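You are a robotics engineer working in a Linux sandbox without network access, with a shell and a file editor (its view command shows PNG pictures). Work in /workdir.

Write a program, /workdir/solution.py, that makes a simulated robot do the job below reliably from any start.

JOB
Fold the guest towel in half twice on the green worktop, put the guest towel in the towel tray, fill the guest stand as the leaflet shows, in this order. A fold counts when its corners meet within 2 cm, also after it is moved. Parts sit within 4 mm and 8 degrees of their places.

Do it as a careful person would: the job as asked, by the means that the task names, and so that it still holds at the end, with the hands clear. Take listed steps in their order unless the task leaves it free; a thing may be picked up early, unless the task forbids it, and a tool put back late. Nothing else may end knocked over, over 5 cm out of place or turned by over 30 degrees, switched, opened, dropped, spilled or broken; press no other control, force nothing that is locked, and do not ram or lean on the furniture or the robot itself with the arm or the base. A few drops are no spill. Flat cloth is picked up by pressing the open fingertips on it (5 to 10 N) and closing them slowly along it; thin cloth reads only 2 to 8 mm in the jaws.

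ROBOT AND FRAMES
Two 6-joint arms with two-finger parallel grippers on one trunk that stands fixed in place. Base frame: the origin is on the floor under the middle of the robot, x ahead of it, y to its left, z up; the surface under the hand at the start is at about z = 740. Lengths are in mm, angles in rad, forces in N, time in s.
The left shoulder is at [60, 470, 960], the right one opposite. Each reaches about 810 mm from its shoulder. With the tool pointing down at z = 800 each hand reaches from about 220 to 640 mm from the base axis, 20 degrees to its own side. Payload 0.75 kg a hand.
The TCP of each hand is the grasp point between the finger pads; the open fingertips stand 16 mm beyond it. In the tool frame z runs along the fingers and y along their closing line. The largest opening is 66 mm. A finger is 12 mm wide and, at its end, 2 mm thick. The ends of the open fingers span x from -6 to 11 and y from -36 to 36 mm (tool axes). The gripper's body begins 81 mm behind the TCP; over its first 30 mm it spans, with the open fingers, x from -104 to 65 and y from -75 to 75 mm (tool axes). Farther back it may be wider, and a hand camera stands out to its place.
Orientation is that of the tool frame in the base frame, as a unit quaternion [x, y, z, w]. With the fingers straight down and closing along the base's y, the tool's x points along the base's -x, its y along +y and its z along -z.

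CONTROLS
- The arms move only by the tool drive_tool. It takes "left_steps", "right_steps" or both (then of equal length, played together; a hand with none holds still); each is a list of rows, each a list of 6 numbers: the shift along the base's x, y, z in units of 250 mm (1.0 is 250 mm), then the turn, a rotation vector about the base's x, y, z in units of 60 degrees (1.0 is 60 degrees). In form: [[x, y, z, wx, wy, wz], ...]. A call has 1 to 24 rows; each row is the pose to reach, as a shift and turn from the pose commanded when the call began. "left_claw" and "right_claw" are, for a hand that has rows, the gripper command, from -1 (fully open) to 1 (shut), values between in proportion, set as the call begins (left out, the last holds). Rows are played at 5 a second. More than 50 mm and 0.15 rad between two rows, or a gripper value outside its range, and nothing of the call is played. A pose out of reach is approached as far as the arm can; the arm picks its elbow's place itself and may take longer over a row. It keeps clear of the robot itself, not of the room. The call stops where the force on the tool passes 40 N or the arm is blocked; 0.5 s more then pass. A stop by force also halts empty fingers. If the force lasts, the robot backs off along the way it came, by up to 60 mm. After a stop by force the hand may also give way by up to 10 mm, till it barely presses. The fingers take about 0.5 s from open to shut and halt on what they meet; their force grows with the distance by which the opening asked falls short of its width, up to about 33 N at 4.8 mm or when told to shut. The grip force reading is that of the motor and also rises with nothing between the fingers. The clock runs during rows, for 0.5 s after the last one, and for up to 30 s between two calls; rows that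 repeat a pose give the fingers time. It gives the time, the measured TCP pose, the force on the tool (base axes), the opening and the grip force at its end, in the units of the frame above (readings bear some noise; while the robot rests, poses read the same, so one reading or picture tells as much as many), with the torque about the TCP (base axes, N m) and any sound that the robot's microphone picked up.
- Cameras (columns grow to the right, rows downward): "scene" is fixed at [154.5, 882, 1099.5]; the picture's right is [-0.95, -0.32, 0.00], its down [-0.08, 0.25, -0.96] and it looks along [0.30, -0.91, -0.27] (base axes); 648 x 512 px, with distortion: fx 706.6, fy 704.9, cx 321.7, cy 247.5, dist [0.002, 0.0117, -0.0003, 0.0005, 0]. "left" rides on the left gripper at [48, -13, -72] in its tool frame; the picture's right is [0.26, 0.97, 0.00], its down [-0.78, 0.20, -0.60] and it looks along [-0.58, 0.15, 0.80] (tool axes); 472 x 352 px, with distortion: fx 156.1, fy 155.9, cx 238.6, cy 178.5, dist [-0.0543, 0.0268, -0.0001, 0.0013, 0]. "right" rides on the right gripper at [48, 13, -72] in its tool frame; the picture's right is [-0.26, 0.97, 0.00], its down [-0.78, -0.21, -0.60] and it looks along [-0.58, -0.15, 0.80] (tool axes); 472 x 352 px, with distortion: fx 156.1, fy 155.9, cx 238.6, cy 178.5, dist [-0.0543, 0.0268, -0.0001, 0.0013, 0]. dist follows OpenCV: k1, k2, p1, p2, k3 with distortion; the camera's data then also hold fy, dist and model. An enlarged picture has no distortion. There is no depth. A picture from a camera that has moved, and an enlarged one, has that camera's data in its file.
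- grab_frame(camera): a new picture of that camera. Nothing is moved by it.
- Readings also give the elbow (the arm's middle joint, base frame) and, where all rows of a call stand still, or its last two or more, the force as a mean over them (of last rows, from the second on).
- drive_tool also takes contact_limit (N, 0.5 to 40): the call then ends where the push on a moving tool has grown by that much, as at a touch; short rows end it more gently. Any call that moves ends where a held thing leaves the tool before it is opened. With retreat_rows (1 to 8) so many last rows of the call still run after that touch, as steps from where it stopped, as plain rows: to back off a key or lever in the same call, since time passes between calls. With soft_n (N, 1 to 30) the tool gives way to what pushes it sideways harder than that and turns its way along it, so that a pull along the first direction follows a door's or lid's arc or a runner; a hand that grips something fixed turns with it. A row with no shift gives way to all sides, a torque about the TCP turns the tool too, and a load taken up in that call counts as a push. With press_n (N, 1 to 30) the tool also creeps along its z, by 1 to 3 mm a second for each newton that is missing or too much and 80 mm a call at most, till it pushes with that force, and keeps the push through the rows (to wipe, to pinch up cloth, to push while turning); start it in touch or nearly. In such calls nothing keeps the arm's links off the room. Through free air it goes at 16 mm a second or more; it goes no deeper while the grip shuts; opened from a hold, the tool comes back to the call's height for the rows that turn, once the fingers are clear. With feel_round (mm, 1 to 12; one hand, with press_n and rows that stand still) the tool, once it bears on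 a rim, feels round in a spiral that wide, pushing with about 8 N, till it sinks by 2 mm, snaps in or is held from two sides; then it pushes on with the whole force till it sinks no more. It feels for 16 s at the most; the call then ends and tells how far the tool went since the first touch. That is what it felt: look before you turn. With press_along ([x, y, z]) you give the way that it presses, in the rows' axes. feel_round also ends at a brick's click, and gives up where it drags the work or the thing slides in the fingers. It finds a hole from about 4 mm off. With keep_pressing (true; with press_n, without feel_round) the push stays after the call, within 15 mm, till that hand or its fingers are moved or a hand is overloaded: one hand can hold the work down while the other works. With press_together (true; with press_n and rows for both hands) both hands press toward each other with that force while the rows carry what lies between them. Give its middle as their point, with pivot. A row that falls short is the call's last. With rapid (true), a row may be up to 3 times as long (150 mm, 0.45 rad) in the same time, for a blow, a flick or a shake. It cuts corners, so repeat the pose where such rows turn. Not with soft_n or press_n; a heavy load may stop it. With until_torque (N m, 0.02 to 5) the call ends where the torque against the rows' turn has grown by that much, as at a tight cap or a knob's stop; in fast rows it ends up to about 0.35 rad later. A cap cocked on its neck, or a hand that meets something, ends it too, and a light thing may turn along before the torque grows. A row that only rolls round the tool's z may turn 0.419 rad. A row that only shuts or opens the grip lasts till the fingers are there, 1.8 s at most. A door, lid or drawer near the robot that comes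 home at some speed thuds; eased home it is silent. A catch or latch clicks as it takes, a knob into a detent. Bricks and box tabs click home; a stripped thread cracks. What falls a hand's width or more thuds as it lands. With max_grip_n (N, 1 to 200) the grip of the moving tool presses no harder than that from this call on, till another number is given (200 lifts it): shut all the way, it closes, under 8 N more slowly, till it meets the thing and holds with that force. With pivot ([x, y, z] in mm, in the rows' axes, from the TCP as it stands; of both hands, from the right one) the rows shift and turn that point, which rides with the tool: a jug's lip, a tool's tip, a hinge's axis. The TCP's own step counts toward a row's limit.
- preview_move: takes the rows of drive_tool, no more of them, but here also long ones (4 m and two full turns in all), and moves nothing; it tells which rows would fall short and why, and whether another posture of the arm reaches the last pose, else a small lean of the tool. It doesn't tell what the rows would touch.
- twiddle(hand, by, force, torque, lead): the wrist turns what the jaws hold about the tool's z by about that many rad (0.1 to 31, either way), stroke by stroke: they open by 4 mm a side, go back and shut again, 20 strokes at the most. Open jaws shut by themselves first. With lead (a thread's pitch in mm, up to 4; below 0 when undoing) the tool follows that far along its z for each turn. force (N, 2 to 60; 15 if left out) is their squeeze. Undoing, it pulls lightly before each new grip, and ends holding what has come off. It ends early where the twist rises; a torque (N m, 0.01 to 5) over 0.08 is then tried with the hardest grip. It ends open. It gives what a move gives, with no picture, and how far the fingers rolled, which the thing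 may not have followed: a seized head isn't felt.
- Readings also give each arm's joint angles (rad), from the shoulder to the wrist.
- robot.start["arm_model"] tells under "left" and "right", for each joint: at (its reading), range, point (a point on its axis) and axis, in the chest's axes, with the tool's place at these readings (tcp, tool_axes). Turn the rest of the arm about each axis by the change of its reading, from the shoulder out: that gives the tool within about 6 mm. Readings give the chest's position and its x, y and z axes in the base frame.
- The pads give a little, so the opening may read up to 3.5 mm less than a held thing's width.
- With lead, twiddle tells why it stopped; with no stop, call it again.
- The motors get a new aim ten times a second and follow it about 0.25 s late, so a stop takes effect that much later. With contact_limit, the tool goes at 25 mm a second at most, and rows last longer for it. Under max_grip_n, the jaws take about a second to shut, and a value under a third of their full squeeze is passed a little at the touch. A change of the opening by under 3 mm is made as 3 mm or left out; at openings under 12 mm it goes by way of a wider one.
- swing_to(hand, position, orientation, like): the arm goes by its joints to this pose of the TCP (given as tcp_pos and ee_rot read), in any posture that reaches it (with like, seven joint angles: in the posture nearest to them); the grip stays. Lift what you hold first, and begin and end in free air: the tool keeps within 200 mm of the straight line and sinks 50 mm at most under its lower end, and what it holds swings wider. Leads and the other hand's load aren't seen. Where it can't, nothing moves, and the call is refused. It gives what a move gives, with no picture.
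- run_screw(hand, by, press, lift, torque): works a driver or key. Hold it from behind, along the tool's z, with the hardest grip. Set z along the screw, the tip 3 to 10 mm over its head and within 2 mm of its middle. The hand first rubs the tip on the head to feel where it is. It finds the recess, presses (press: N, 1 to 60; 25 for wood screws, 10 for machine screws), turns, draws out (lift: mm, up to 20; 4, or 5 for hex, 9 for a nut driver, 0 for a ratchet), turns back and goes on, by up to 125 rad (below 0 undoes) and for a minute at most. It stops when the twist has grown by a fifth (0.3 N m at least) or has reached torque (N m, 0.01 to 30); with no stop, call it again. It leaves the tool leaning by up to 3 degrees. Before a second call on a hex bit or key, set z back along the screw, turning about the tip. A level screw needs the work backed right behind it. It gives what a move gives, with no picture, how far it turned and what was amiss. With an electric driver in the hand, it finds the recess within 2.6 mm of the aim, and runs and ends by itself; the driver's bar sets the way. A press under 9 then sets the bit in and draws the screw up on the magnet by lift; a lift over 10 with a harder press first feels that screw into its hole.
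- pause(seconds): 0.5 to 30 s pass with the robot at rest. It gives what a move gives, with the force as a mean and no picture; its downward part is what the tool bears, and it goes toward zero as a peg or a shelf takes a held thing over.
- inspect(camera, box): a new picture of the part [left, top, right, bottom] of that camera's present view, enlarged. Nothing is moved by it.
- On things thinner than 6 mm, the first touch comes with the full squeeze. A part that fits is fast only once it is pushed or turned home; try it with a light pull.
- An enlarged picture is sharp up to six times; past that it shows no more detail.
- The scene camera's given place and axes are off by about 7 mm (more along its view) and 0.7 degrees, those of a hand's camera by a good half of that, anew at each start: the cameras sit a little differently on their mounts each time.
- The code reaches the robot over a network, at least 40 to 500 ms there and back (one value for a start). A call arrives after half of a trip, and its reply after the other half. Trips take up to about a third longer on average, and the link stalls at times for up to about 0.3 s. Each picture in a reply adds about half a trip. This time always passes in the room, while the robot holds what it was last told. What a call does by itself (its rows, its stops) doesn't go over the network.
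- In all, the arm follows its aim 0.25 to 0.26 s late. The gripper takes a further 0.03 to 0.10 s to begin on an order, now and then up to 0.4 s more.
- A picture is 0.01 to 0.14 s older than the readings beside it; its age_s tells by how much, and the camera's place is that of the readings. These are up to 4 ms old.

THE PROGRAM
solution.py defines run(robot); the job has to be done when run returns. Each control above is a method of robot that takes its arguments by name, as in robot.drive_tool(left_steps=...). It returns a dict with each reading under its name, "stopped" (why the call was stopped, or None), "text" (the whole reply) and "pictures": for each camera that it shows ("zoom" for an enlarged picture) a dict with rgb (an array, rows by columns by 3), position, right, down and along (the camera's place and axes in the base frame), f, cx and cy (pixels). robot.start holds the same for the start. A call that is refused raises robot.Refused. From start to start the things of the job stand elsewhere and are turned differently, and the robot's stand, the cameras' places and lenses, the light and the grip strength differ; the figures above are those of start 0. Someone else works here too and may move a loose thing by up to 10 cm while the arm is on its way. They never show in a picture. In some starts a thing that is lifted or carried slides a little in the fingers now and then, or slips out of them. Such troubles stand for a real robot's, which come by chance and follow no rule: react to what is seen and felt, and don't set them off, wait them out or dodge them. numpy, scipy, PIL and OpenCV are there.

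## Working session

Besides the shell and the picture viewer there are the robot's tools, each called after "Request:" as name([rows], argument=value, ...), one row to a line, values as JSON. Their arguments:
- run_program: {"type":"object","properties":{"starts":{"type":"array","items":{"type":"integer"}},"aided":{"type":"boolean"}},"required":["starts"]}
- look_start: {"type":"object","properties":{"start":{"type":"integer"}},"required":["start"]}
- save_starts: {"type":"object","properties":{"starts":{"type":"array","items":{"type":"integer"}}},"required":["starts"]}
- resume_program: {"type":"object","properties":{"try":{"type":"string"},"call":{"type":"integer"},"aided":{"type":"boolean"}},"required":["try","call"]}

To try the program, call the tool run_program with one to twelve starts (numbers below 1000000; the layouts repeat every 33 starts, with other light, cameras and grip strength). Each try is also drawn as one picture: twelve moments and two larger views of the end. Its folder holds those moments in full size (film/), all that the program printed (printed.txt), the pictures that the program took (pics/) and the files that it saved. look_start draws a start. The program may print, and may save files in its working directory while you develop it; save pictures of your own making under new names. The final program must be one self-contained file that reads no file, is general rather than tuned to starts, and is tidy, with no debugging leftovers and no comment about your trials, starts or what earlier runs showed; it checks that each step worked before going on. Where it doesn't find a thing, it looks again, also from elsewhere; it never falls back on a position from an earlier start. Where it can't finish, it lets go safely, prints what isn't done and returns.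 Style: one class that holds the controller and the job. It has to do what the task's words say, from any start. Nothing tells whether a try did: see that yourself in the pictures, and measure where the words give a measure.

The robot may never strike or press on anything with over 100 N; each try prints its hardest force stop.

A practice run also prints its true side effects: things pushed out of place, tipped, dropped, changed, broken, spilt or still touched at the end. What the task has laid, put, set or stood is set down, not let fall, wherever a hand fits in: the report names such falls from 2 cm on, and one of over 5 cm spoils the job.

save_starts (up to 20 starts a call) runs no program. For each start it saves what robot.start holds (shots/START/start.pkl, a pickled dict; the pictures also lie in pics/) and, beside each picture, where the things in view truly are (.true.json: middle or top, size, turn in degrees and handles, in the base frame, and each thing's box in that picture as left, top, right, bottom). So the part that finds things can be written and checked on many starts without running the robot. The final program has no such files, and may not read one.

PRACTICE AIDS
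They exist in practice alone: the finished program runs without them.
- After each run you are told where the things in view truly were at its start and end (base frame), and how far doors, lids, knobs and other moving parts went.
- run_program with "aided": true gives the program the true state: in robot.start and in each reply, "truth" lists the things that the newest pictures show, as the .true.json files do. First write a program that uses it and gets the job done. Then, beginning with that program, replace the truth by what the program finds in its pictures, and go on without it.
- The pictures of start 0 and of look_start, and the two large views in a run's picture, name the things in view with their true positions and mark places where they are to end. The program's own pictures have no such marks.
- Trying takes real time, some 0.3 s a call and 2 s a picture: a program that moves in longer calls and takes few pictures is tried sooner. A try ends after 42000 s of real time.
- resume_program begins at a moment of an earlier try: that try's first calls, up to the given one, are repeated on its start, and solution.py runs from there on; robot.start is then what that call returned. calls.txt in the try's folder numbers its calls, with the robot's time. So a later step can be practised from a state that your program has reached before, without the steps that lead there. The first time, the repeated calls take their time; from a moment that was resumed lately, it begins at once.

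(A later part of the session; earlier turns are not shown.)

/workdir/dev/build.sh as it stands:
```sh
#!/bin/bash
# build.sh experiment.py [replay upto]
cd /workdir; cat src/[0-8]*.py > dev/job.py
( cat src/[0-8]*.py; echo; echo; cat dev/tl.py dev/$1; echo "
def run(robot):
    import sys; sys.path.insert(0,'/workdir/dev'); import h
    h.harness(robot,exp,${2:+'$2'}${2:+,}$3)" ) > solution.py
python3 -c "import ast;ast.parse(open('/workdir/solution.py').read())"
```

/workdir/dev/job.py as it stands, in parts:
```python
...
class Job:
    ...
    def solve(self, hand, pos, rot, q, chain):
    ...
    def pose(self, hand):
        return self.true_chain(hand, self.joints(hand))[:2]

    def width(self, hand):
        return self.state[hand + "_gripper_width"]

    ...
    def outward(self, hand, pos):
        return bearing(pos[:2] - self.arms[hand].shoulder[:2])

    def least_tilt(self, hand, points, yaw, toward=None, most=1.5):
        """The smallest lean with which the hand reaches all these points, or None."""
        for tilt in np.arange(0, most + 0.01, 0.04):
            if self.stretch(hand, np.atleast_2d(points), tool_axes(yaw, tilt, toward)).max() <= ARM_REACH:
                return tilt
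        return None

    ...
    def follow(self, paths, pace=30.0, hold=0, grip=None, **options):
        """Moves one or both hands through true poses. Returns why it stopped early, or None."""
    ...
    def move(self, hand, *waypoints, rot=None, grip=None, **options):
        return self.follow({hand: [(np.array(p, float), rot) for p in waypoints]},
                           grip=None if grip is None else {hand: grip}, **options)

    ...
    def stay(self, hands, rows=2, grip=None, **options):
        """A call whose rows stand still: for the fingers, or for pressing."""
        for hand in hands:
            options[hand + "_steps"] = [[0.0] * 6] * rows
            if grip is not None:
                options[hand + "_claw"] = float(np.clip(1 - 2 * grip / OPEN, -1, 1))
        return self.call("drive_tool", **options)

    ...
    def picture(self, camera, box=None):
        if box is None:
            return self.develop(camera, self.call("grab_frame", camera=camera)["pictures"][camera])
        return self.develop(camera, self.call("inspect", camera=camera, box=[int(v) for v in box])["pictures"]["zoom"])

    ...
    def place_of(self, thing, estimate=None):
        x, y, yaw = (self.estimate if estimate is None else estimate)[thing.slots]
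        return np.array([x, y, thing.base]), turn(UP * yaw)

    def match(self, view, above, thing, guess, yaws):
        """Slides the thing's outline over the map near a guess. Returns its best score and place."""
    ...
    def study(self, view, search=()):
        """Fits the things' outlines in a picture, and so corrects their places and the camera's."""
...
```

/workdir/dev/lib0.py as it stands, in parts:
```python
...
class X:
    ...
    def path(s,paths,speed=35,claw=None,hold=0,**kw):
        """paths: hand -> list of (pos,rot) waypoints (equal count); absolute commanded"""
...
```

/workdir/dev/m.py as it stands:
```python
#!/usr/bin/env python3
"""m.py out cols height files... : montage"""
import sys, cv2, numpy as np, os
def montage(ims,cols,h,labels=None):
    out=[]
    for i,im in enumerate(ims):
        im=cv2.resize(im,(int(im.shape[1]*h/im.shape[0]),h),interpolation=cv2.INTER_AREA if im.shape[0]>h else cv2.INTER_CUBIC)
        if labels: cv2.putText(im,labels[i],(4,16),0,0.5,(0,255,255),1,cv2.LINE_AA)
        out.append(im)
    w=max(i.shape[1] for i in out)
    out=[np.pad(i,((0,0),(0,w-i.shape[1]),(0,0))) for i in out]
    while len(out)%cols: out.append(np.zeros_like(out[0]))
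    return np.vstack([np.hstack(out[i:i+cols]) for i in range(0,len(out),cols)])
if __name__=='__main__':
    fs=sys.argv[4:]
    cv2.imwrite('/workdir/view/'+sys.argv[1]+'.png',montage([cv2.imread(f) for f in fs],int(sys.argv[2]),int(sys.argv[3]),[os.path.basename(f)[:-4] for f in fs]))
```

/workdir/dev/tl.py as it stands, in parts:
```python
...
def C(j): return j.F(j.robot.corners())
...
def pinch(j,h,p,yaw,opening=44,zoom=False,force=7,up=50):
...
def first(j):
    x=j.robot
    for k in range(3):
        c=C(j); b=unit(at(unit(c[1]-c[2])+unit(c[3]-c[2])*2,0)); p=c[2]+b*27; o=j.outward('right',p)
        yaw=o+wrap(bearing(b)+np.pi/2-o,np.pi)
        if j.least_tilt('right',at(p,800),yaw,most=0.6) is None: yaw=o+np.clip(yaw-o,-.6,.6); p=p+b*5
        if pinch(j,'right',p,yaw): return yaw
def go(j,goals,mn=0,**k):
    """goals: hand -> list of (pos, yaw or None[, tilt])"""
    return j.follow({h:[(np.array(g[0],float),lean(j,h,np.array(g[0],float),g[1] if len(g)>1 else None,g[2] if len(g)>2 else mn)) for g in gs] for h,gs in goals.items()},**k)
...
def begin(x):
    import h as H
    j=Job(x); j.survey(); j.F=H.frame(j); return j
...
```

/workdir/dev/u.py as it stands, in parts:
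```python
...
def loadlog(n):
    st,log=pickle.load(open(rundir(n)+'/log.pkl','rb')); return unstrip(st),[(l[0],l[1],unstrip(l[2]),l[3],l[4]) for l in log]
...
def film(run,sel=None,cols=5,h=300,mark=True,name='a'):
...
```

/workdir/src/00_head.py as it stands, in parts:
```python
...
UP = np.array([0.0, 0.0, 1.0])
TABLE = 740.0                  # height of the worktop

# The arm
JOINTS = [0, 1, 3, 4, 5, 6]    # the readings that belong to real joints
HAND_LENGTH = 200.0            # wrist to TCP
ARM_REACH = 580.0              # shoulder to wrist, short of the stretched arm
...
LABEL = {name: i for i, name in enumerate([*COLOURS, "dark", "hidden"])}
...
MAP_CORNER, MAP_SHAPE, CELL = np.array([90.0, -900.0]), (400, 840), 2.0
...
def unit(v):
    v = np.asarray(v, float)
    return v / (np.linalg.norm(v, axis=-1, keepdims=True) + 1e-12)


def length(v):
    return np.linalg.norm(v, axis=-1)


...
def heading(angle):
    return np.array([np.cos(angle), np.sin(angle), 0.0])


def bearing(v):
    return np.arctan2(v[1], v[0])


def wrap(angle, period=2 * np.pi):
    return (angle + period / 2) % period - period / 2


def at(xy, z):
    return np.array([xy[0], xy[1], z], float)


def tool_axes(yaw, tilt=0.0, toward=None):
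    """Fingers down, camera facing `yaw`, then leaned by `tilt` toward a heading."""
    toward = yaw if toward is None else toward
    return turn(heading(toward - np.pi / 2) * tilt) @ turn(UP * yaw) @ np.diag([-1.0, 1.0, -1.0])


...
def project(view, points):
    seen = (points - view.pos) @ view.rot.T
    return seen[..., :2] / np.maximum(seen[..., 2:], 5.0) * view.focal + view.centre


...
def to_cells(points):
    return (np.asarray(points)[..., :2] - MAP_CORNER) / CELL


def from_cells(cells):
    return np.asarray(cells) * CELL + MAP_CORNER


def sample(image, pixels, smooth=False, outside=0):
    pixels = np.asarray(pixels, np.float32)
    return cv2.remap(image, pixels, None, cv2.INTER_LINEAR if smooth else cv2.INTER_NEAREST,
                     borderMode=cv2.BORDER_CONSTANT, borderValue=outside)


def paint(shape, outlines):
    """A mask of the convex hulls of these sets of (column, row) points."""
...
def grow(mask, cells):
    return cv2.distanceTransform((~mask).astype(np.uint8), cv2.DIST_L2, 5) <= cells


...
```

Request:
run_program(starts=[4,14,15,12], aided=true)

```text
start 4: the program ran to its end; ended at 135 s after 80 calls; force stops 6, the hardest at 50 N; side effects: guest towel is still touched; picture: runs/013_start4/film.png
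truly, at the start (base frame, mm): guest towel middle [474.0, -171.0, 764.0], its own corners [[396.0, -208.0, 743.0], [502.0, -227.0, 743.0], [617.0, -169.0, 743.0], [404.0, -200.0, 793.0]], 23% lying open; green worktop top [607.0, -73.0, 740.0], turned -90.0 degrees; towel tray top [499.0, -496.0, 744.0], turned -59.0 degrees; cotton pot middle [292.0, 43.0, 761.0], turned 37.0 degrees; guest tumbler middle [488.0, 435.0, 776.0], turned 45.0 degrees; wrapped guest soap middle [406.0, 27.0, 754.0], turned -135.0 degrees; blue miniature middle [322.0, 257.0, 777.0], turned -44.0 degrees; yellow miniature middle [310.0, 111.0, 777.0], turned 1.0 degrees; red miniature middle [548.0, 43.0, 777.0], turned 83.0 degrees; purple miniature middle [450.0, 335.0, 777.0], turned 93.0 degrees; pot lid middle [419.0, 261.0, 747.0], turned -15.0 degrees; tumbler cover middle [404.0, 144.0, 747.0], turned 151.0 degrees; guest stand middle [545.0, 272.0, 751.0], turned -90.0 degrees; towel tray middle [499.0, -496.0, 752.0], turned -59.0 degrees
truly, at the end (base frame, mm): guest towel middle [356.0, 36.0, 772.0], its own corners [[489.0, 73.0, 804.0], [388.0, 62.0, 743.0], [349.0, -67.0, 744.0], [328.0, 49.0, 743.0]], 24% lying open; green worktop top [607.0, -73.0, 740.0], turned -90.0 degrees; towel tray top [499.0, -496.0, 744.0], turned -59.0 degrees; cotton pot middle [292.0, 44.0, 761.0], turned 37.0 degrees; guest tumbler middle [488.0, 435.0, 776.0], turned 45.0 degrees; wrapped guest soap middle [406.0, 27.0, 754.0], turned -135.0 degrees; blue miniature middle [322.0, 257.0, 777.0], turned -44.0 degrees; yellow miniature middle [310.0, 111.0, 777.0], turned 1.0 degrees; red miniature middle [548.0, 43.0, 777.0], turned 83.0 degrees; purple miniature middle [450.0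, 335.0, 777.0], turned 93.0 degrees; pot lid middle [419.0, 261.0, 747.0], turned -15.0 degrees; tumbler cover middle [404.0, 144.0, 747.0], turned 151.0 degrees; guest stand middle [545.0, 272.0, 751.0], turned -90.0 degrees; leaflet middle [810.0, 143.0, 873.0], turned -103.0 degrees; towel tray middle [499.0, -496.0, 752.0], turned -59.0 degrees

start 14: the program ran to its end; ended at 132 s after 77 calls; force stops 6, the hardest at 50 N; side effects: guest towel is still touched; picture: runs/013_start14/film.png
truly, at the start (base frame, mm): guest towel middle [505.0, -153.0, 764.0], its own corners [[419.0, -134.0, 743.0], [492.0, -215.0, 743.0], [624.0, -237.0, 743.0], [432.0, -121.0, 789.0]], 23% lying open; green worktop top [624.0, -47.0, 740.0], turned -94.0 degrees; towel tray top [473.0, -384.0, 744.0], turned -85.0 degrees; cotton pot middle [448.0, 397.0, 761.0], turned 57.0 degrees; guest tumbler middle [327.0, 248.0, 776.0], turned 176.0 degrees; wrapped guest soap middle [587.0, 59.0, 754.0], turned -108.0 degrees; blue miniature middle [494.0, 144.0, 777.0], turned -106.0 degrees; yellow miniature middle [327.0, 153.0, 777.0], turned -177.0 degrees; red miniature middle [327.0, 425.0, 777.0], turned 93.0 degrees; purple miniature middle [408.0, 302.0, 777.0], turned 169.0 degrees; pot lid middle [420.0, 128.0, 747.0], turned -172.0 degrees; tumbler cover middle [427.0, 223.0, 747.0], turned -85.0 degrees; guest stand middle [587.0, 301.0, 751.0], turned -94.0 degrees; towel tray middle [473.0, -384.0, 752.0], turned -85.0 degrees
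truly, at the end (base frame, mm): guest towel middle [383.0, 31.0, 764.0], its own corners [[497.0, 76.0, 815.0], [304.0, 63.0, 783.0], [405.0, -86.0, 745.0], [454.0, 94.0, 748.0]], 25% lying open; green worktop top [624.0, -47.0, 740.0], turned -94.0 degrees; towel tray top [473.0, -384.0, 744.0], turned -85.0 degrees; cotton pot middle [448.0, 397.0, 761.0], turned 57.0 degrees; guest tumbler middle [327.0, 248.0, 776.0], turned 176.0 degrees; blue miniature middle [494.0, 144.0, 777.0], turned -106.0 degrees; yellow miniature middle [327.0, 153.0, 777.0], turned -177.0 degrees; red miniature middle [327.0, 425.0, 777.0], turned 93.0 degrees; purple miniature middle [408.0, 302.0, 777.0], turned 169.0 degrees; pot lid middle [420.0, 128.0, 747.0], turned -172.0 degrees; tumbler cover middle [427.0, 223.0, 747.0], turned -85.0 degrees; guest stand middle [587.0, 301.0, 751.0], turned -94.0 degrees; towel tray middle [473.0, -384.0, 752.0], turned -85.0 degrees; leaflet middle [867.0, 110.0, 873.0], turned -100.0 degrees

start 15: the program ran to its end; ended at 137 s after 78 calls; force stops 5, the hardest at 60 N; side effects: none; picture: runs/013_start15/film.png
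truly, at the start (base frame, mm): guest towel middle [465.0, -126.0, 761.0], its own corners [[384.0, -141.0, 743.0], [479.0, -195.0, 744.0], [592.0, -187.0, 743.0], [387.0, -112.0, 786.0]], 26% lying open; green worktop top [552.0, -39.0, 740.0], turned -87.0 degrees; towel tray top [513.0, -457.0, 744.0], turned -116.0 degrees; cotton pot middle [281.0, 520.0, 761.0], turned -73.0 degrees; guest tumbler middle [374.0, 479.0, 776.0], turned -99.0 degrees; wrapped guest soap middle [444.0, 63.0, 754.0], turned 85.0 degrees; blue miniature middle [261.0, 110.0, 777.0], turned 145.0 degrees; yellow miniature middle [496.0, 485.0, 777.0], turned -25.0 degrees; red miniature middle [283.0, 169.0, 777.0], turned 124.0 degrees; purple miniature middle [272.0, 342.0, 777.0], turned -156.0 degrees; pot lid middle [271.0, 249.0, 747.0], turned 38.0 degrees; tumbler cover middle [338.0, 51.0, 747.0], turned -78.0 degrees; guest stand middle [473.0, 302.0, 751.0], turned -87.0 degrees; leaflet middle [713.0, 290.0, 873.0], turned -72.0 degrees
truly, at the end (base frame, mm): guest towel middle [366.0, -158.0, 766.0], its own corners [[489.0, -188.0, 743.0], [414.0, -197.0, 752.0], [340.0, -155.0, 742.0], [430.0, -182.0, 750.0]], 18% lying open; green worktop top [552.0, -39.0, 740.0], turned -87.0 degrees; towel tray top [513.0, -457.0, 744.0], turned -116.0 degrees; cotton pot middle [281.0, 520.0, 761.0], turned -73.0 degrees; guest tumbler middle [374.0, 479.0, 776.0], turned -99.0 degrees; wrapped guest soap middle [444.0, 63.0, 754.0], turned 85.0 degrees; blue miniature middle [261.0, 110.0, 777.0], turned 145.0 degrees; yellow miniature middle [496.0, 485.0, 777.0], turned -25.0 degrees; red miniature middle [283.0, 169.0, 777.0], turned 124.0 degrees; purple miniature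 middle [272.0, 342.0, 777.0], turned -156.0 degrees; tumbler cover middle [338.0, 51.0, 747.0], turned -78.0 degrees; guest stand middle [473.0, 302.0, 751.0], turned -87.0 degrees; leaflet middle [713.0, 290.0, 873.0], turned -72.0 degrees; towel tray middle [513.0, -457.0, 752.0], turned -116.0 degrees

start 12: the program ran to its end; ended at 128 s after 79 calls; force stops 0; side effects: guest towel is still touched; picture: runs/013_start12/film.png
truly, at the start (base frame, mm): guest towel middle [522.0, -143.0, 764.0], its own corners [[445.0, -191.0, 743.0], [547.0, -199.0, 743.0], [674.0, -144.0, 743.0], [441.0, -168.0, 782.0]], 23% lying open; green worktop top [618.0, -61.0, 740.0], turned -86.0 degrees; towel tray top [570.0, -503.0, 744.0], turned -91.0 degrees; cotton pot middle [407.0, 178.0, 761.0], turned 84.0 degrees; guest tumbler middle [348.0, 439.0, 776.0], turned 110.0 degrees; wrapped guest soap middle [516.0, -10.0, 754.0], turned -125.0 degrees; blue miniature middle [521.0, 139.0, 777.0], turned -39.0 degrees; yellow miniature middle [358.0, 352.0, 777.0], turned -67.0 degrees; red miniature middle [517.0, 62.0, 777.0], turned -172.0 degrees; purple miniature middle [313.0, 272.0, 777.0], turned -44.0 degrees; pot lid middle [357.0, 53.0, 747.0], turned 145.0 degrees; tumbler cover middle [399.0, 272.0, 747.0], turned 10.0 degrees; guest stand middle [534.0, 279.0, 751.0], turned -86.0 degrees
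truly, at the end (base frame, mm): guest towel middle [368.0, 40.0, 768.0], its own corners [[490.0, 86.0, 824.0], [311.0, 146.0, 754.0], [385.0, -73.0, 743.0], [242.0, 27.0, 743.0]], 29% lying open; green worktop top [618.0, -61.0, 740.0], turned -86.0 degrees; towel tray top [570.0, -503.0, 744.0], turned -91.0 degrees; cotton pot middle [407.0, 178.0, 761.0], turned 84.0 degrees; guest tumbler middle [348.0, 439.0, 776.0], turned 110.0 degrees; wrapped guest soap middle [516.0, -10.0, 754.0], turned -125.0 degrees; blue miniature middle [521.0, 139.0, 777.0], turned -39.0 degrees; yellow miniature middle [358.0, 352.0, 777.0], turned -67.0 degrees; red miniature middle [517.0, 62.0, 777.0], turned -172.0 degrees; purple miniature middle [313.0, 272.0, 777.0], turned -44.0 degrees; tumbler cover middle [399.0, 272.0, 747.0], turned 10.0 degrees; guest stand middle [534.0, 279.0, 751.0], turned -86.0 degrees; leaflet middle [808.0, 130.0, 873.0], turned -80.0 degrees
```

```bash
cd /workdir/dev && cut -c1-200 ../runs/013_*/out.txt | awk '/SHORT/{n++; if(n>8) next} {print}'; python3 -c "
from u import *
film(['13_4','13_14'],lambda q:q['i']>28,cols=7,h=210)"
```

```text
[28 t36 r106] right pinch tilt 0.00 [ 1.3  0.2 11. ] [ 0.9 -4.4 11.8] w 18.5 {1: [-22.0, -15.0, 68.0], 3: [54.0, 57.0, 1.0]}
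[33 t47 r185] hang [[-26.0, -1.0, -198.0], [1.0, 53.0, -19.0], [53.0, 42.0, -81.0], [-44.0, -17.0, -68.0]] w 16.4 20.4
[44 t58 r261] left took w 2.8 23.4 {0: [16.0, 0.0, 4.0]}
[49 t70 r330] hang [[-3.0, 4.0, -9.0], [85.0, -4.0, -222.0], [36.0, 19.0, -383.0], [23.0, -106.0, -352.0]] w 2.8 23.2
  SHORT 50 [0.826, 2.18] [1.396, 1.618] ['left hand out of reach, approached as far as the arm can: row 15 (row 15: joint 5 at its end (1 is at the shoulder); short by 9.0 mm and 0.122 rad)']
  SHORT 58 [0.826, 2.183] [1.599, 1.487] ['right hand out of reach, approached as far as the arm can: row 6 (row 6: joint 6 at its end (1 is at the shoulder); short by 9.0 mm and 0.0 rad)']
  SHORT 60 [0.826, 2.183] [1.611, 1.487] ['right hand out of reach, approached as far as the arm can: row 1 (row 1: joint 6 at its end (1 is at the shoulder); short by 27.0 mm and 0.0 rad)']
  SHORT 61 [0.826, 2.183] [1.613, 1.48] ['right hand out of reach, approached as far as the arm can: row 1 (row 1: joint 6 at its end (1 is at the shoulder); short by 27.0 mm and 0.017 rad)']
  SHORT 62 [0.826, 2.183] [1.621, 1.48] ['right hand out of reach, approached as far as the arm can: row 1 (row 1: joint 6 at its end (1 is at the shoulder); short by 26.0 mm and 0.017 rad)']
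  SHORT 63 [0.826, 2.183] [1.632, 1.478] ['right hand out of reach, approached as far as the arm can: row 1 (row 1: joint 6 at its end (1 is at the shoulder); short by 25.0 mm and 0.017 rad)']
  SHORT 64 [0.826, 2.183] [1.632, 1.478] ['right hand out of reach, approached as far as the arm can: row 1 (row 1: joint 6 at its end (1 is at the shoulder); short by 27.0 mm and 0.017 rad)']
  SHORT 66 [0.826, 2.183] [1.648, 1.475] ['right hand out of reach, approached as far as the arm can: row 1 (row 1: joint 6 at its end (1 is at the shoulder); short by 17.0 mm and 0.017 rad)']
[68 t109 r457] right took w 0.0 16.4 {}
dist 279.414866517056
[71 t116 r483] diag [[355, 84, 1025], [283, 123, 812], [389, -78, 743], [247, 23, 743]] L [ 355.   76. 1029.] 2.4 R [ 361. -202. 1025.] 0.0
[73 t121 r504] crown [[495, 81, 824], [316, 142, 755], [389, -78, 743], [247, 23, 743]] L [496.  75. 828.] 2.4 R [ 495. -203.  822.] 0.0
[79 t128 r536] crown2 [[495, 81, 824], [316, 142, 754], [389, -78, 743], [247, 23, 743]] L [496.  75. 828.] 2.4 R [ 323. -169.  986.] 65.8
[79 t128 r536] end
[28 t40 r115] right pinch tilt 0.00 [ 1.6 -0.3 11.6] [ 2.4  1.4 12.2] w 15.0 {3: [30.0, 45.0, 34.0]}
[33 t51 r194] hang [[-46.0, 24.0, -183.0], [59.0, -22.0, -119.0], [46.0, 4.0, -140.0], [-28.0, 23.0, -54.0]] w 14.0 21.9
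[42 t61 r252] left took w 2.5 33.3 {0: [12.0, -1.0, 12.0]}
[47 t73 r308] hang [[-8.0, -1.0, -15.0], [10.0, 15.0, -249.0], [-44.0, 66.0, -380.0], [-98.0, -45.0, -325.0]] w 2.3 32.7
  STOP 58 stopped in row 5 (right hand): the force on the tool passed its limit at 48 N (the readings are from after the stop); the commanded pose is now the me
  STOP 59 stopped in row 3 (right hand): the force on the tool passed its limit at 44 N (the readings are from after the stop); the commanded pose is now the me
  STOP 60 stopped in row 3 (right hand): the force on the tool passed its limit at 49 N (the readings are from after the stop); the commanded pose is now the me
  STOP 61 stopped in row 3 (right hand): the force on the tool passed its limit at 50 N (the readings are from after the stop); the commanded pose is now the me
  STOP 62 stopped in row 3 (right hand): the force on the tool passed its limit at 46 N (the readings are from after the stop); the commanded pose is now the me
  STOP 64 stopped in row 4 (right hand): the force on the tool passed its limit at 40 N (the readings are from after the stop); the commanded pose is now the me
[66 t110 r437] right took w 0.0 24.9 {2: [64.0, 27.0, 42.0]}
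dist 174.47849427157075
[69 t118 r462] diag [[355, 81, 1020], [304, 33, 773], [402, -85, 746], [451, 96, 747]] L [ 356.   76. 1031.] 2.1 R [ 361.  -95. 1028.] 0.0
[71 t123 r481] crown [[494, 77, 815], [301, 64, 783], [402, -85, 745], [451, 95, 748]] L [494.  74. 825.] 2.1 R [494. -99. 820.] 0.0
[77 t131 r515] crown2 [[494, 77, 815], [301, 64, 783], [402, -85, 745], [451, 95, 748]] L [494.  74. 825.] 2.1 R [ 324. -168.  989.] 66.0
[77 t131 r515] end
[25 t39 r79] right pinch tilt 0.00 [ 5.5 -0.2  6.5] [6.1 2.1 5.5] w 13.0 {3: [25.0, 37.0, 27.0]}
[30 t50 r145] hang [[-64.0, -57.0, -173.0], [58.0, 38.0, -70.0], [77.0, 23.0, -89.0], [-19.0, -2.0, -57.0]] w 12.3 29.3
[43 t65 r215] left took w 2.6 32.7 {0: [2.0, 2.0, 19.0]}
  STOP 46 stopped in row 11 (left hand): the held thing left the tool; the commanded pose is now the measured one
[48 t78 r267] hang [[122.0, -62.0, -401.0], [46.0, -71.0, -392.0], [-27.0, -29.0, -402.0], [63.0, -56.0, -394.0]] w 0.0 24.7
  STOP 60 stopped in row 3 (right hand): the force on the tool passed its limit at 43 N (the readings are from after the stop); the commanded pose is now the me
  STOP 61 stopped in row 3 (right hand): the force on the tool passed its limit at 57 N (the readings are from after the stop); the commanded pose is now the me
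  STOP 62 stopped in row 3 (right hand): the force on the tool passed its limit at 60 N (the readings are from after the stop); the commanded pose is now the me
  STOP 63 stopped in row 3 (right hand): the force on the tool passed its limit at 45 N (the readings are from after the stop); the commanded pose is now the me
  STOP 65 stopped in row 3 (right hand): the force on the tool passed its limit at 40 N (the readings are from after the stop); the commanded pose is now the me
[67 t115 r300] right took w 0.0 26.1 {1: [41.0, -68.0, 31.0]}
dist 301.3708259967063
[70 t122 r307] diag [[489, -190, 743], [414, -198, 752], [340, -156, 742], [430, -183, 750]] L [ 361.   74. 1032.] 0.0 R [ 360. -223. 1029.] 0.0
[72 t127 r312] crown [[489, -190, 743], [414, -198, 752], [340, -156, 742], [430, -183, 750]] L [491.  75. 822.] 0.0 R [ 495. -224.  820.] 0.0
[78 t136 r319] crown2 [[489, -190, 743], [414, -198, 752], [340, -156, 742], [430, -183, 750]] L [491.  75. 822.] 0.0 R [ 325. -170.  988.] 65.8
[78 t136 r319] end
[28 t38 r107] right pinch tilt 0.00 [ 3.   0.1 12.9] [ 3.3 -3.  12.9] w 16.3 {1: [-6.0, -35.0, 81.0], 3: [55.0, 39.0, -15.0]}
[33 t49 r197] hang [[-38.0, -4.0, -205.0], [21.0, 47.0, -52.0], [55.0, 75.0, -107.0], [-35.0, -29.0, -55.0]] w 15.6 18.6
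[44 t60 r273] left took w 2.7 21.9 {0: [14.0, 1.0, 18.0]}
[49 t71 r330] hang [[-10.0, -7.0, -20.0], [53.0, -103.0, -243.0], [-71.0, -96.0, -366.0], [67.0, -38.0, -339.0]] w 2.7 22.0
  STOP 61 stopped in row 4 (right hand): the force on the tool passed its limit at 40 N (the readings are from after the stop); the commanded pose is now the me
  STOP 62 stopped in row 3 (right hand): the force on the tool passed its limit at 40 N (the readings are from after the stop); the commanded pose is now the me
  STOP 63 stopped in row 3 (right hand): the force on the tool passed its limit at 50 N (the readings are from after the stop); the commanded pose is now the me
  STOP 64 stopped in row 3 (right hand): the force on the tool passed its limit at 47 N (the readings are from after the stop); the commanded pose is now the me
  STOP 65 stopped in row 3 (right hand): the force on the tool passed its limit at 46 N (the readings are from after the stop); the commanded pose is now the me
  STOP 67 stopped in row 4 (right hand): the force on the tool passed its limit at 40 N (the readings are from after the stop); the commanded pose is now the me
[69 t115 r490] right took w 0.0 17.4 {1: [56.0, 61.0, -5.0], 3: [64.0, 25.0, 32.0]}
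dist 198.9061783229845
[72 t123 r516] diag [[354, 76, 1015], [419, 78, 773], [353, -66, 744], [332, 54, 743]] L [ 356.   76. 1034.] 2.3 R [ 363. -121. 1025.] 0.0
[74 t128 r538] crown [[493, 74, 804], [392, 63, 743], [353, -66, 744], [332, 50, 743]] L [493.  74. 821.] 2.3 R [ 495. -122.  821.] 0.0
[80 t135 r573] crown2 [[493, 74, 804], [392, 63, 743], [353, -66, 744], [332, 50, 743]] L [493.  74. 821.] 2.3 R [ 325. -167.  989.] 66.1
[80 t135 r573] end
```

```bash
cd /workdir && python3 - <<'E'
import sys; sys.path.insert(0,'dev')
from u import *
import re
st,log=loadlog('13_14')
for i in range(40,50):
    l=log[i]
    if l[0]=='drive_tool':
        t=[s[:200] for s in l[2]['text'].split('\n') if not re.match(r'(clock|left_|right_|chest|truth|left joints|right joints|$)',s)]
        print(i+1,len(l[1].get('left_steps',l[1].get('right_steps'))),np.array(l[1].get('left_steps',[[0]])[-1]),l[2]['left_tcp_pos'],l[2]['left_joint angles'],l[2]['right_tcp_pos'],t)
E
```

```text
41 1 [0. 0. 0. 0. 0. 0.] [323.9, -112.4, 984.2] [0.977, 0.597, 0.0, 1.593, 2.244, 0.749, -2.457] [364.2, -127.4, 1134.9] []
43 15 [ 0.23  0.01  1.01  0.17  0.1  -0.02] [386.5, -115.8, 1229.8] [0.873, 0.759, 0.0, 0.307, 0.827, 1.028, -0.628] [370.2, -201.1, 1124.5] []
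44 1 [0] [386.7, -115.8, 1229.6] [0.873, 0.759, 0.0, 0.307, 0.826, 1.03, -0.628] [369.7, -201.0, 1124.0] []
45 13 [-0.05 -0.07 -0.41  0.21  0.22  0.01] [371.9, -131.6, 1133.0] [0.915, 0.731, 0.0, 0.576, 0.78, 1.019, -0.518] [369.8, -330.9, 1070.6] []
46 14 [0] [371.8, -131.6, 1132.8] [0.915, 0.731, 0.0, 0.576, 0.78, 1.019, -0.518] [381.7, -325.4, 977.8] []
48 15 [-0.47  0.59 -0.68  1.27  1.   -0.02] [251.7, 15.6, 966.8] [0.916, 0.956, 0.0, 0.613, 0.812, 2.11, 0.443] [381.7, -325.4, 977.8] []
49 23 [ 0.23 -0.11  0.57 -2.26 -1.88  0.21] [306.9, -11.8, 1101.2] [0.904, 0.449, 0.0, 1.897, 2.592, 1.468, -3.051] [381.8, -325.4, 977.8] ['left hand out of reach, approached as far as the arm can: row 23 (row 23: joint 6 at its end (1 is at the shoulder); short by 5.0 mm and 0.14 rad)']
50 20 [-0.13  0.   -0.6   2.01  1.58 -0.19] [277.3, -8.3, 952.1] [0.913, 0.988, 0.0, 0.52, 0.723, 1.983, 0.274] [381.8, -325.5, 977.8] []
```

```bash
cd /workdir && cat > src/40_cloth_vision.py <<'E'

    # ------------------------------------------------------------------ seeing the towel

    def towel_outline(self, view, z=CLOTH):
        """The towel's outline at height z, anticlockwise in 2 mm steps, and where it is seen against something else."""
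        mask = np.isin(view.labels, [LABEL[name] for name in ("orange", "red", "wood")])
        for thing in self.things.values():
            if thing.known and set(thing.colours) & {"red", "wood", "yellow"}:
                pos, rot = self.place_of(thing)
                if (pos - view.pos) @ view.rot[2] > 60:
                    mask &= ~grow(paint(mask.shape, [project(view, pos + piece @ rot.T) for piece in thing.pieces]), 2)
        cells = np.indices(MAP_SHAPE).transpose(1, 2, 0)
        seen = (np.dstack([from_cells(cells), np.full(MAP_SHAPE, z)]) - view.pos) @ view.rot.T
        pixels = np.clip(seen[..., :2] / np.maximum(seen[..., 2:], 1e-3) * view.focal + view.centre, -9, 9000)
        labels = sample(view.labels, pixels, outside=LABEL["hidden"])
        cover = sample(cv2.GaussianBlur(mask.astype(np.float32), (0, 0), 0.7), pixels, True)
        patches, count = ndimage.label(cv2.morphologyEx((cover > 0.5).astype(np.uint8), cv2.MORPH_OPEN, np.ones((2, 2))))
        near = length(from_cells(cells) - view.pos[:2]) < 2.2 * (view.pos[2] - z)
        worth = ndimage.sum(near & (labels == LABEL["orange"]), patches, np.arange(count + 1)) * (np.arange(count + 1) > 0)
        if worth.max() * CELL ** 2 < 2500:
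            return None
        patch = grow(patches == worth.argmax(), 2)
        fine = cv2.resize(cover * patch, None, fx=2, fy=2) > 0.5
        contours = cv2.findContours(fine.astype(np.uint8), cv2.RETR_EXTERNAL, cv2.CHAIN_APPROX_NONE)[0]
        points = from_cells(max(contours, key=len)[:, 0, ::-1] / 2 - 0.25)
        points = ndimage.gaussian_filter1d(points, 1.0, axis=0, mode="wrap")
        points = np.vstack([points, points[0]])
        way = np.r_[0, np.cumsum(length(np.diff(points, axis=0)))]
        points = np.stack([np.interp(np.arange(0, way[-1], 2.0), way, column) for column in points.T], 1)
        hidden = grow(np.isin(labels, [LABEL["hidden"], LABEL["dark"]]), 3.5)
        clear = sample(hidden.astype(np.uint8), to_cells(points)[None, :, ::-1], outside=1)[0] == 0
        return Bag(points=points, clear=clear, mask=(cover > 0.5) & patch, hidden=hidden,
                   shade=sample(view.tone[..., 2].astype(np.float32), pixels, True))

    @staticmethod
    def flat_corners(outline):
        """The outline's right-angled corners, best first. A low `flaw` means straight edges and even shade."""
        points, count = outline.points, len(outline.points)
        ahead, behind = (unit(np.roll(points, -k, 0) - points) for k in (14, -14))
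        sharpness = (ahead * behind).sum(1) - 9 * (ahead[:, 0] * behind[:, 1] < ahead[:, 1] * behind[:, 0])
        corners = []
        for i in np.nonzero((sharpness == ndimage.maximum_filter1d(sharpness, 21, mode="wrap")) & (sharpness > -0.5))[0]:
            lines, bends, runs = [], [], []
            for side in (1, -1):
                index = (i + side * np.arange(3, 60)) % count
                index = index[:np.argmin(np.r_[outline.clear[index], False])]
                if len(index) < 12:
                    break
                near = points[index[:20]]
                way = np.linalg.svd(near - near.mean(0))[2][0]
                way = way * np.sign(way @ (near[-1] - near[0]))
                off = np.abs((points[index] - near.mean(0)) @ [-way[1], way[0]])
                lines.append((near.mean(0), way)), bends.append(np.sqrt(np.mean(off[:20] ** 2)))
                runs.append(6 + 2 * np.argmin(np.r_[off < 2 + 0.1 * np.arange(len(off)), False]))
            if len(lines) < 2:
                continue
            (a, u), (b, v) = lines
            skew = abs(np.arcsin(np.clip(u @ v, -1, 1)))
            if skew > 0.6:
                continue
            tip = a + u * np.linalg.solve(np.c_[u, -v], b - a)[0]
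            grid = np.stack(np.meshgrid(np.arange(5, 56, 2.0), np.arange(5, 56, 2.0)), -1).reshape(-1, 2)
            grid = grid[length(grid) < 62]
            cells = to_cells(tip + grid @ np.array([u, v]))[None, :, ::-1]
            free = sample(outline.hidden.astype(np.uint8), cells)[0] == 0
            shade = sample(cv2.GaussianBlur(outline.shade, (0, 0), 1.0), cells, True)[0][free]
            uneven = np.std(shade) if free.mean() > 0.5 else 0.1
            flaw = skew / 0.12 + max(bends) / 0.8 + uneven / 0.025 + length(tip - points[i]) / 4
            corners.append(Bag(tip=at(tip, TABLE), edges=np.array([at(u, 0), at(v, 0)]), inward=unit(at(u + v, 0)),
                               runs=runs, flaw=flaw, parts=(skew, max(bends), uneven, length(tip - points[i]))))
        return sorted(corners, key=lambda corner: corner.flaw)
E
python3 - <<'E'
s=open('/workdir/src/00_head.py').read()
s=s.replace("\n# The arm\n","CLOTH = TABLE + 4.0            # height of the towel lying flat\n\n# The arm\n")
open('/workdir/src/00_head.py','w').write(s)
E
cd dev; cat >> tl.py <<'E'
def see(j,h,tag=''):
    x=j.robot; v=j.study(j.picture(h)); o=j.towel_outline(v); c=C(j); cs=j.flat_corners(o) if o else []
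    for k in cs:
        d=length(c[:,:2]-k.tip[:2]); k.who=int(d.argmin()) if d.min()<12 and c[d.argmin(),2]<750 else None; k.err=k.tip-c[d.argmin()]
    print(x.tag(),tag,'z',c[:,2].astype(int),[(k.who,round(k.flaw,1)) for k in cs if k.flaw<12 or k.who is not None])
    x.seen=getattr(x,'seen',[])+[dict(i=len(x.log),o=o,cs=cs,c=c,pos=v.pos,rot=v.rot)]
    import pickle; pickle.dump(x.seen,open('seen.pkl','wb')) if x.live is not None else 0
    return cs
def yaw_for(j,h,p,want,period=np.pi):
    o=j.outward(h,p); return o+wrap(want-o,period)
def lay(j,h,T,way,L=465,roll=0,end=120,extra=0):
    top=TABLE+L+25; o=j.outward(h,T)
    g=lambda p,t:(np.array(p,float),tool_axes(j.outward(h,p)+roll,t,j.outward(h,p)))
    def tl(p): return max(j.least_tilt(h,p,j.outward(h,p)) or 0,np.clip((p[2]-900)/300,0,1))
    P=j.pose(h)[0]
    pts=[at((P+T)/2,max(P[2],(top+P[2])/2+60)),at(T,top)]
    j.follow({h:[g(p,tl(p)) for p in pts]},hold=3)
    pts=[at(T+way*10,top-45),at(T+way*(L-end+extra)*.5,TABLE+(L+end)/2-10),at(T+way*(L-end*.55+extra),TABLE+end)]
    j.follow({h:[g(p,tl(p)) for p in pts]},hold=1,pace=25)
E
cat > t6.py <<'E'
def exp(x):
    j=begin(x); c=C(j); mid=j.F(x.truths['guest towel']['centre']); T=np.array([300,-130,TABLE]); way=heading(-0.2)
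    go(j,{'left':[([300,250,1020],)]},pace=45)
    def rlook():
        out=[]
        for p,y in(([400,-170,1000],0),([530,-190,1000],0)):
            j.move('right',p,rot=tool_axes(y,0.05),hold=1,grip=66); out+=see(j,'right','rest')
        return sorted([k for k in out if k.who is not None and k.flaw<9],key=lambda k:k.flaw)
    for k in range(3):
        mid=j.F(x.truths['guest towel']['centre']); 
        p=mid+unit(at(C(j)[2]-mid,0))*75 if k==0 else mid+[25,25,0]
        if pinch(j,'right',p,j.outward('right',p),56,up=90):
            lay(j,'right',T,way,330,end=50); j.stay(['right'],1,grip=66); j.move('right',j.pose('right')[0]+UP*70)
        cs=rlook()
        if cs:
            k=cs[0]; p=k.tip+k.inward*27; yaw=yaw_for(j,'right',p,bearing(k.inward)+np.pi/2)
            if j.least_tilt('right',at(p,780),yaw,most=0.5) is None: p=k.tip+k.inward*38; yaw=j.outward('right',p)
            print('err',k.err)
            if pinch(j,'right',p,yaw): break
    j.move('left',[360,-40,1020],rot=tool_axes(-1.1,0.45),hold=1)
    for roll,extra in((0,0),(1.2,0),(-1.2,0),(0,50),(2.2,0)):
        j.move('left',[330,150,1020],rot=tool_axes(-1.1,0.3),pace=45)
        lay(j,'right',T,way,roll=roll,extra=extra)
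        j.move('left',[390,-90,1010],rot=tool_axes(-1.0,0.4),hold=1,pace=45); see(j,'left','lay %.1f w%.1f'%(roll,j.width('right')))
        if j.width('right')<.5: break
E
./build.sh t6.py
```

```text
(no output)
```

Request:
run_program(starts=[4,14,15,12,23,17], aided=true)

```text
start 4: the program ran to its end; ended at 52 s after 34 calls; force stops 0; side effects: none; picture: runs/014_start4/film.png
truly, at the start (base frame, mm): guest towel middle [474.0, -171.0, 764.0], its own corners [[396.0, -208.0, 743.0], [502.0, -227.0, 743.0], [617.0, -169.0, 743.0], [404.0, -200.0, 793.0]], 23% lying open; green worktop top [607.0, -73.0, 740.0], turned -90.0 degrees; towel tray top [499.0, -496.0, 744.0], turned -59.0 degrees; cotton pot middle [292.0, 43.0, 761.0], turned 37.0 degrees; guest tumbler middle [488.0, 435.0, 776.0], turned 45.0 degrees; wrapped guest soap middle [406.0, 27.0, 754.0], turned -135.0 degrees; blue miniature middle [322.0, 257.0, 777.0], turned -44.0 degrees; yellow miniature middle [310.0, 111.0, 777.0], turned 1.0 degrees; red miniature middle [548.0, 43.0, 777.0], turned 83.0 degrees; purple miniature middle [450.0, 335.0, 777.0], turned 93.0 degrees; pot lid middle [419.0, 261.0, 747.0], turned -15.0 degrees; tumbler cover middle [404.0, 144.0, 747.0], turned 151.0 degrees; guest stand middle [545.0, 272.0, 751.0], turned -90.0 degrees; towel tray middle [499.0, -496.0, 752.0], turned -59.0 degrees
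truly, at the end (base frame, mm): guest towel middle [461.0, -164.0, 750.0], its own corners [[316.0, -170.0, 743.0], [316.0, -188.0, 753.0], [682.0, -214.0, 743.0], [520.0, -230.0, 743.0]], 45% lying open; green worktop top [607.0, -73.0, 740.0], turned -90.0 degrees; towel tray top [499.0, -496.0, 744.0], turned -59.0 degrees; cotton pot middle [292.0, 43.0, 761.0], turned 37.0 degrees; guest tumbler middle [488.0, 435.0, 776.0], turned 45.0 degrees; wrapped guest soap middle [406.0, 27.0, 754.0], turned -135.0 degrees; blue miniature middle [322.0, 257.0, 777.0], turned -44.0 degrees; yellow miniature middle [310.0, 111.0, 777.0], turned 1.0 degrees; red miniature middle [548.0, 43.0, 777.0], turned 83.0 degrees; purple miniature middle [450.0, 335.0, 777.0], turned 93.0 degrees; pot lid middle [419.0, 261.0, 747.0], turned -15.0 degrees; tumbler cover middle [404.0, 144.0, 747.0], turned 151.0 degrees; guest stand middle [545.0, 272.0, 751.0], turned -90.0 degrees; towel tray middle [499.0, -496.0, 752.0], turned -59.0 degrees

start 14: the program ran to its end; ended at 55 s after 35 calls; force stops 0; side effects: none; picture: runs/014_start14/film.png
truly, at the start (base frame, mm): guest towel middle [505.0, -153.0, 764.0], its own corners [[419.0, -134.0, 743.0], [492.0, -215.0, 743.0], [624.0, -237.0, 743.0], [432.0, -121.0, 789.0]], 23% lying open; green worktop top [624.0, -47.0, 740.0], turned -94.0 degrees; towel tray top [473.0, -384.0, 744.0], turned -85.0 degrees; cotton pot middle [448.0, 397.0, 761.0], turned 57.0 degrees; guest tumbler middle [327.0, 248.0, 776.0], turned 176.0 degrees; wrapped guest soap middle [587.0, 59.0, 754.0], turned -108.0 degrees; blue miniature middle [494.0, 144.0, 777.0], turned -106.0 degrees; yellow miniature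 middle [327.0, 153.0, 777.0], turned -177.0 degrees; red miniature middle [327.0, 425.0, 777.0], turned 93.0 degrees; purple miniature middle [408.0, 302.0, 777.0], turned 169.0 degrees; pot lid middle [420.0, 128.0, 747.0], turned -172.0 degrees; tumbler cover middle [427.0, 223.0, 747.0], turned -85.0 degrees; guest stand middle [587.0, 301.0, 751.0], turned -94.0 degrees; towel tray middle [473.0, -384.0, 752.0], turned -85.0 degrees
truly, at the end (base frame, mm): guest towel middle [480.0, -142.0, 755.0], its own corners [[334.0, -67.0, 743.0], [389.0, -192.0, 744.0], [637.0, -215.0, 746.0], [492.0, -221.0, 743.0]], 34% lying open; towel tray top [473.0, -384.0, 744.0], turned -85.0 degrees; cotton pot middle [448.0, 397.0, 761.0], turned 57.0 degrees; guest tumbler middle [327.0, 248.0, 776.0], turned 176.0 degrees; wrapped guest soap middle [587.0, 59.0, 754.0], turned -108.0 degrees; blue miniature middle [494.0, 144.0, 777.0], turned -106.0 degrees; yellow miniature middle [327.0, 153.0, 777.0], turned -177.0 degrees; red miniature middle [327.0, 425.0, 777.0], turned 93.0 degrees; purple miniature middle [408.0, 302.0, 777.0], turned 169.0 degrees; pot lid middle [420.0, 128.0, 747.0], turned -172.0 degrees; tumbler cover middle [427.0, 223.0, 747.0], turned -85.0 degrees; towel tray middle [473.0, -384.0, 752.0], turned -85.0 degrees; guest stand middle [587.0, 301.0, 751.0], turned -94.0 degrees

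start 15: the program ran to its end; ended at 55 s after 32 calls; force stops 0; side effects: none; picture: runs/014_start15/film.png
truly, at the start (base frame, mm): guest towel middle [465.0, -126.0, 761.0], its own corners [[384.0, -141.0, 743.0], [479.0, -195.0, 744.0], [592.0, -187.0, 743.0], [387.0, -112.0, 786.0]], 26% lying open; green worktop top [552.0, -39.0, 740.0], turned -87.0 degrees; towel tray top [513.0, -457.0, 744.0], turned -116.0 degrees; cotton pot middle [281.0, 520.0, 761.0], turned -73.0 degrees; guest tumbler middle [374.0, 479.0, 776.0], turned -99.0 degrees; wrapped guest soap middle [444.0, 63.0, 754.0], turned 85.0 degrees; blue miniature middle [261.0, 110.0, 777.0], turned 145.0 degrees; yellow miniature middle [496.0, 485.0, 777.0], turned -25.0 degrees; red miniature middle [283.0, 169.0, 777.0], turned 124.0 degrees; purple miniature middle [272.0, 342.0, 777.0], turned -156.0 degrees; pot lid middle [271.0, 249.0, 747.0], turned 38.0 degrees; tumbler cover middle [338.0, 51.0, 747.0], turned -78.0 degrees; guest stand middle [473.0, 302.0, 751.0], turned -87.0 degrees; leaflet middle [713.0, 290.0, 873.0], turned -72.0 degrees
truly, at the end (base frame, mm): guest towel middle [490.0, -144.0, 755.0], its own corners [[308.0, -85.0, 743.0], [481.0, -101.0, 743.0], [688.0, -197.0, 743.0], [498.0, -246.0, 743.0]], 37% lying open; green worktop top [552.0, -39.0, 740.0], turned -87.0 degrees; towel tray top [513.0, -457.0, 744.0], turned -116.0 degrees; cotton pot middle [281.0, 520.0, 761.0], turned -73.0 degrees; guest tumbler middle [374.0, 479.0, 776.0], turned -99.0 degrees; wrapped guest soap middle [444.0, 63.0, 754.0], turned 85.0 degrees; blue miniature middle [261.0, 110.0, 777.0], turned 145.0 degrees; yellow miniature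 middle [496.0, 485.0, 777.0], turned -25.0 degrees; red miniature middle [283.0, 169.0, 777.0], turned 124.0 degrees; purple miniature middle [272.0, 342.0, 777.0], turned -156.0 degrees; pot lid middle [271.0, 249.0, 747.0], turned 38.0 degrees; tumbler cover middle [338.0, 51.0, 747.0], turned -78.0 degrees; guest stand middle [473.0, 302.0, 751.0], turned -87.0 degrees; towel tray middle [513.0, -457.0, 752.0], turned -116.0 degrees

start 12: the program ran to its end; ended at 51 s after 35 calls; force stops 0; side effects: none; picture: runs/014_start12/film.png
truly, at the start (base frame, mm): guest towel middle [522.0, -143.0, 764.0], its own corners [[445.0, -191.0, 743.0], [547.0, -199.0, 743.0], [674.0, -144.0, 743.0], [441.0, -168.0, 782.0]], 23% lying open; green worktop top [618.0, -61.0, 740.0], turned -86.0 degrees; towel tray top [570.0, -503.0, 744.0], turned -91.0 degrees; cotton pot middle [407.0, 178.0, 761.0], turned 84.0 degrees; guest tumbler middle [348.0, 439.0, 776.0], turned 110.0 degrees; wrapped guest soap middle [516.0, -10.0, 754.0], turned -125.0 degrees; blue miniature middle [521.0, 139.0, 777.0], turned -39.0 degrees; yellow miniature middle [358.0, 352.0, 777.0], turned -67.0 degrees; red miniature middle [517.0, 62.0, 777.0], turned -172.0 degrees; purple miniature middle [313.0, 272.0, 777.0], turned -44.0 degrees; pot lid middle [357.0, 53.0, 747.0], turned 145.0 degrees; tumbler cover middle [399.0, 272.0, 747.0], turned 10.0 degrees; guest stand middle [534.0, 279.0, 751.0], turned -86.0 degrees
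truly, at the end (base frame, mm): guest towel middle [453.0, -165.0, 751.0], its own corners [[337.0, -167.0, 743.0], [314.0, -215.0, 754.0], [658.0, -212.0, 743.0], [478.0, -197.0, 748.0]], 44% lying open; green worktop top [618.0, -61.0, 740.0], turned -86.0 degrees; towel tray top [570.0, -503.0, 744.0], turned -91.0 degrees; cotton pot middle [407.0, 178.0, 761.0], turned 84.0 degrees; guest tumbler middle [348.0, 439.0, 776.0], turned 110.0 degrees; wrapped guest soap middle [516.0, -10.0, 754.0], turned -125.0 degrees; blue miniature middle [521.0, 139.0, 777.0], turned -39.0 degrees; yellow miniature middle [358.0, 352.0, 777.0], turned -67.0 degrees; red miniature middle [517.0, 62.0, 777.0], turned -172.0 degrees; purple miniature middle [313.0, 272.0, 777.0], turned -44.0 degrees; pot lid middle [357.0, 53.0, 747.0], turned 145.0 degrees; tumbler cover middle [399.0, 272.0, 747.0], turned 10.0 degrees; guest stand middle [534.0, 279.0, 751.0], turned -86.0 degrees

start 23: the program ran to its end; ended at 61 s after 39 calls; force stops 0; side effects: none; picture: runs/014_start23/film.png
truly, at the start (base frame, mm): guest towel middle [444.0, -161.0, 764.0], its own corners [[362.0, -134.0, 743.0], [428.0, -222.0, 743.0], [550.0, -260.0, 743.0], [375.0, -118.0, 787.0]], 23% lying open; green worktop top [583.0, -62.0, 740.0], turned -90.0 degrees; cotton pot middle [447.0, 467.0, 761.0], turned -105.0 degrees; guest tumbler middle [285.0, 275.0, 776.0], turned 76.0 degrees; wrapped guest soap middle [439.0, 62.0, 754.0], turned -52.0 degrees; blue miniature middle [481.0, 125.0, 777.0], turned -104.0 degrees; yellow miniature middle [617.0, 145.0, 777.0], turned -107.0 degrees; red miniature middle [584.0, 84.0, 777.0], turned 73.0 degrees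; purple miniature middle [347.0, 320.0, 777.0], turned 98.0 degrees; pot lid middle [357.0, 171.0, 747.0], turned -113.0 degrees; tumbler cover middle [343.0, 3.0, 747.0], turned 16.0 degrees; guest stand middle [525.0, 284.0, 751.0], turned -90.0 degrees
truly, at the end (base frame, mm): guest towel middle [470.0, -157.0, 751.0], its own corners [[350.0, -28.0, 743.0], [350.0, -252.0, 743.0], [652.0, -242.0, 743.0], [447.0, -185.0, 750.0]], 44% lying open; green worktop top [583.0, -62.0, 740.0], turned -90.0 degrees; towel tray top [451.0, -480.0, 744.0], turned -59.0 degrees; cotton pot middle [447.0, 467.0, 761.0], turned -105.0 degrees; guest tumbler middle [285.0, 275.0, 776.0], turned 76.0 degrees; wrapped guest soap middle [439.0, 62.0, 754.0], turned -52.0 degrees; blue miniature middle [481.0, 125.0, 777.0], turned -104.0 degrees; yellow miniature middle [617.0, 145.0, 777.0], turned -107.0 degrees; red miniature middle [584.0, 84.0, 777.0], turned 73.0 degrees; purple miniature middle [347.0, 320.0, 777.0], turned 98.0 degrees; pot lid middle [357.0, 171.0, 747.0], turned -113.0 degrees; tumbler cover middle [343.0, 3.0, 747.0], turned 16.0 degrees; guest stand middle [525.0, 284.0, 751.0], turned -90.0 degrees; towel tray middle [451.0, -480.0, 752.0], turned -59.0 degrees

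start 17: the program ran to its end; ended at 52 s after 33 calls; force stops 0; side effects: none; picture: runs/014_start17/film.png
truly, at the start (base frame, mm): guest towel middle [473.0, -161.0, 763.0], its own corners [[386.0, -155.0, 743.0], [470.0, -223.0, 743.0], [599.0, -227.0, 743.0], [398.0, -152.0, 798.0]], 23% lying open; green worktop top [611.0, -89.0, 740.0], turned -91.0 degrees; towel tray top [478.0, -468.0, 744.0], turned -110.0 degrees; cotton pot middle [317.0, 242.0, 761.0], turned 180.0 degrees; guest tumbler middle [326.0, 418.0, 776.0], turned 129.0 degrees; wrapped guest soap middle [597.0, 68.0, 754.0], turned -24.0 degrees; blue miniature middle [412.0, -27.0, 777.0], turned 78.0 degrees; yellow miniature middle [423.0, 170.0, 777.0], turned 129.0 degrees; red miniature middle [419.0, 423.0, 777.0], turned -94.0 degrees; purple miniature middle [510.0, 101.0, 777.0], turned 24.0 degrees; pot lid middle [440.0, 336.0, 747.0], turned 100.0 degrees; tumbler cover middle [350.0, 52.0, 747.0], turned 175.0 degrees; guest stand middle [556.0, 257.0, 751.0], turned -91.0 degrees
truly, at the end (base frame, mm): guest towel middle [453.0, -149.0, 752.0], its own corners [[335.0, -84.0, 743.0], [303.0, -201.0, 764.0], [646.0, -226.0, 743.0], [475.0, -248.0, 745.0]], 42% lying open; green worktop top [611.0, -89.0, 740.0], turned -91.0 degrees; towel tray top [478.0, -468.0, 744.0], turned -110.0 degrees; cotton pot middle [317.0, 242.0, 761.0], turned 180.0 degrees; guest tumbler middle [326.0, 418.0, 776.0], turned 129.0 degrees; wrapped guest soap middle [597.0, 68.0, 754.0], turned -24.0 degrees; blue miniature middle [412.0, -27.0, 777.0], turned 78.0 degrees; yellow miniature middle [423.0, 170.0, 777.0], turned 129.0 degrees; red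 miniature middle [419.0, 423.0, 777.0], turned -94.0 degrees; purple miniature middle [510.0, 101.0, 777.0], turned 24.0 degrees; pot lid middle [440.0, 336.0, 747.0], turned 100.0 degrees; tumbler cover middle [350.0, 52.0, 747.0], turned 175.0 degrees; guest stand middle [556.0, 257.0, 751.0], turned -91.0 degrees; towel tray middle [478.0, -468.0, 752.0], turned -110.0 degrees; leaflet middle [745.0, 50.0, 873.0], turned -92.0 degrees
```

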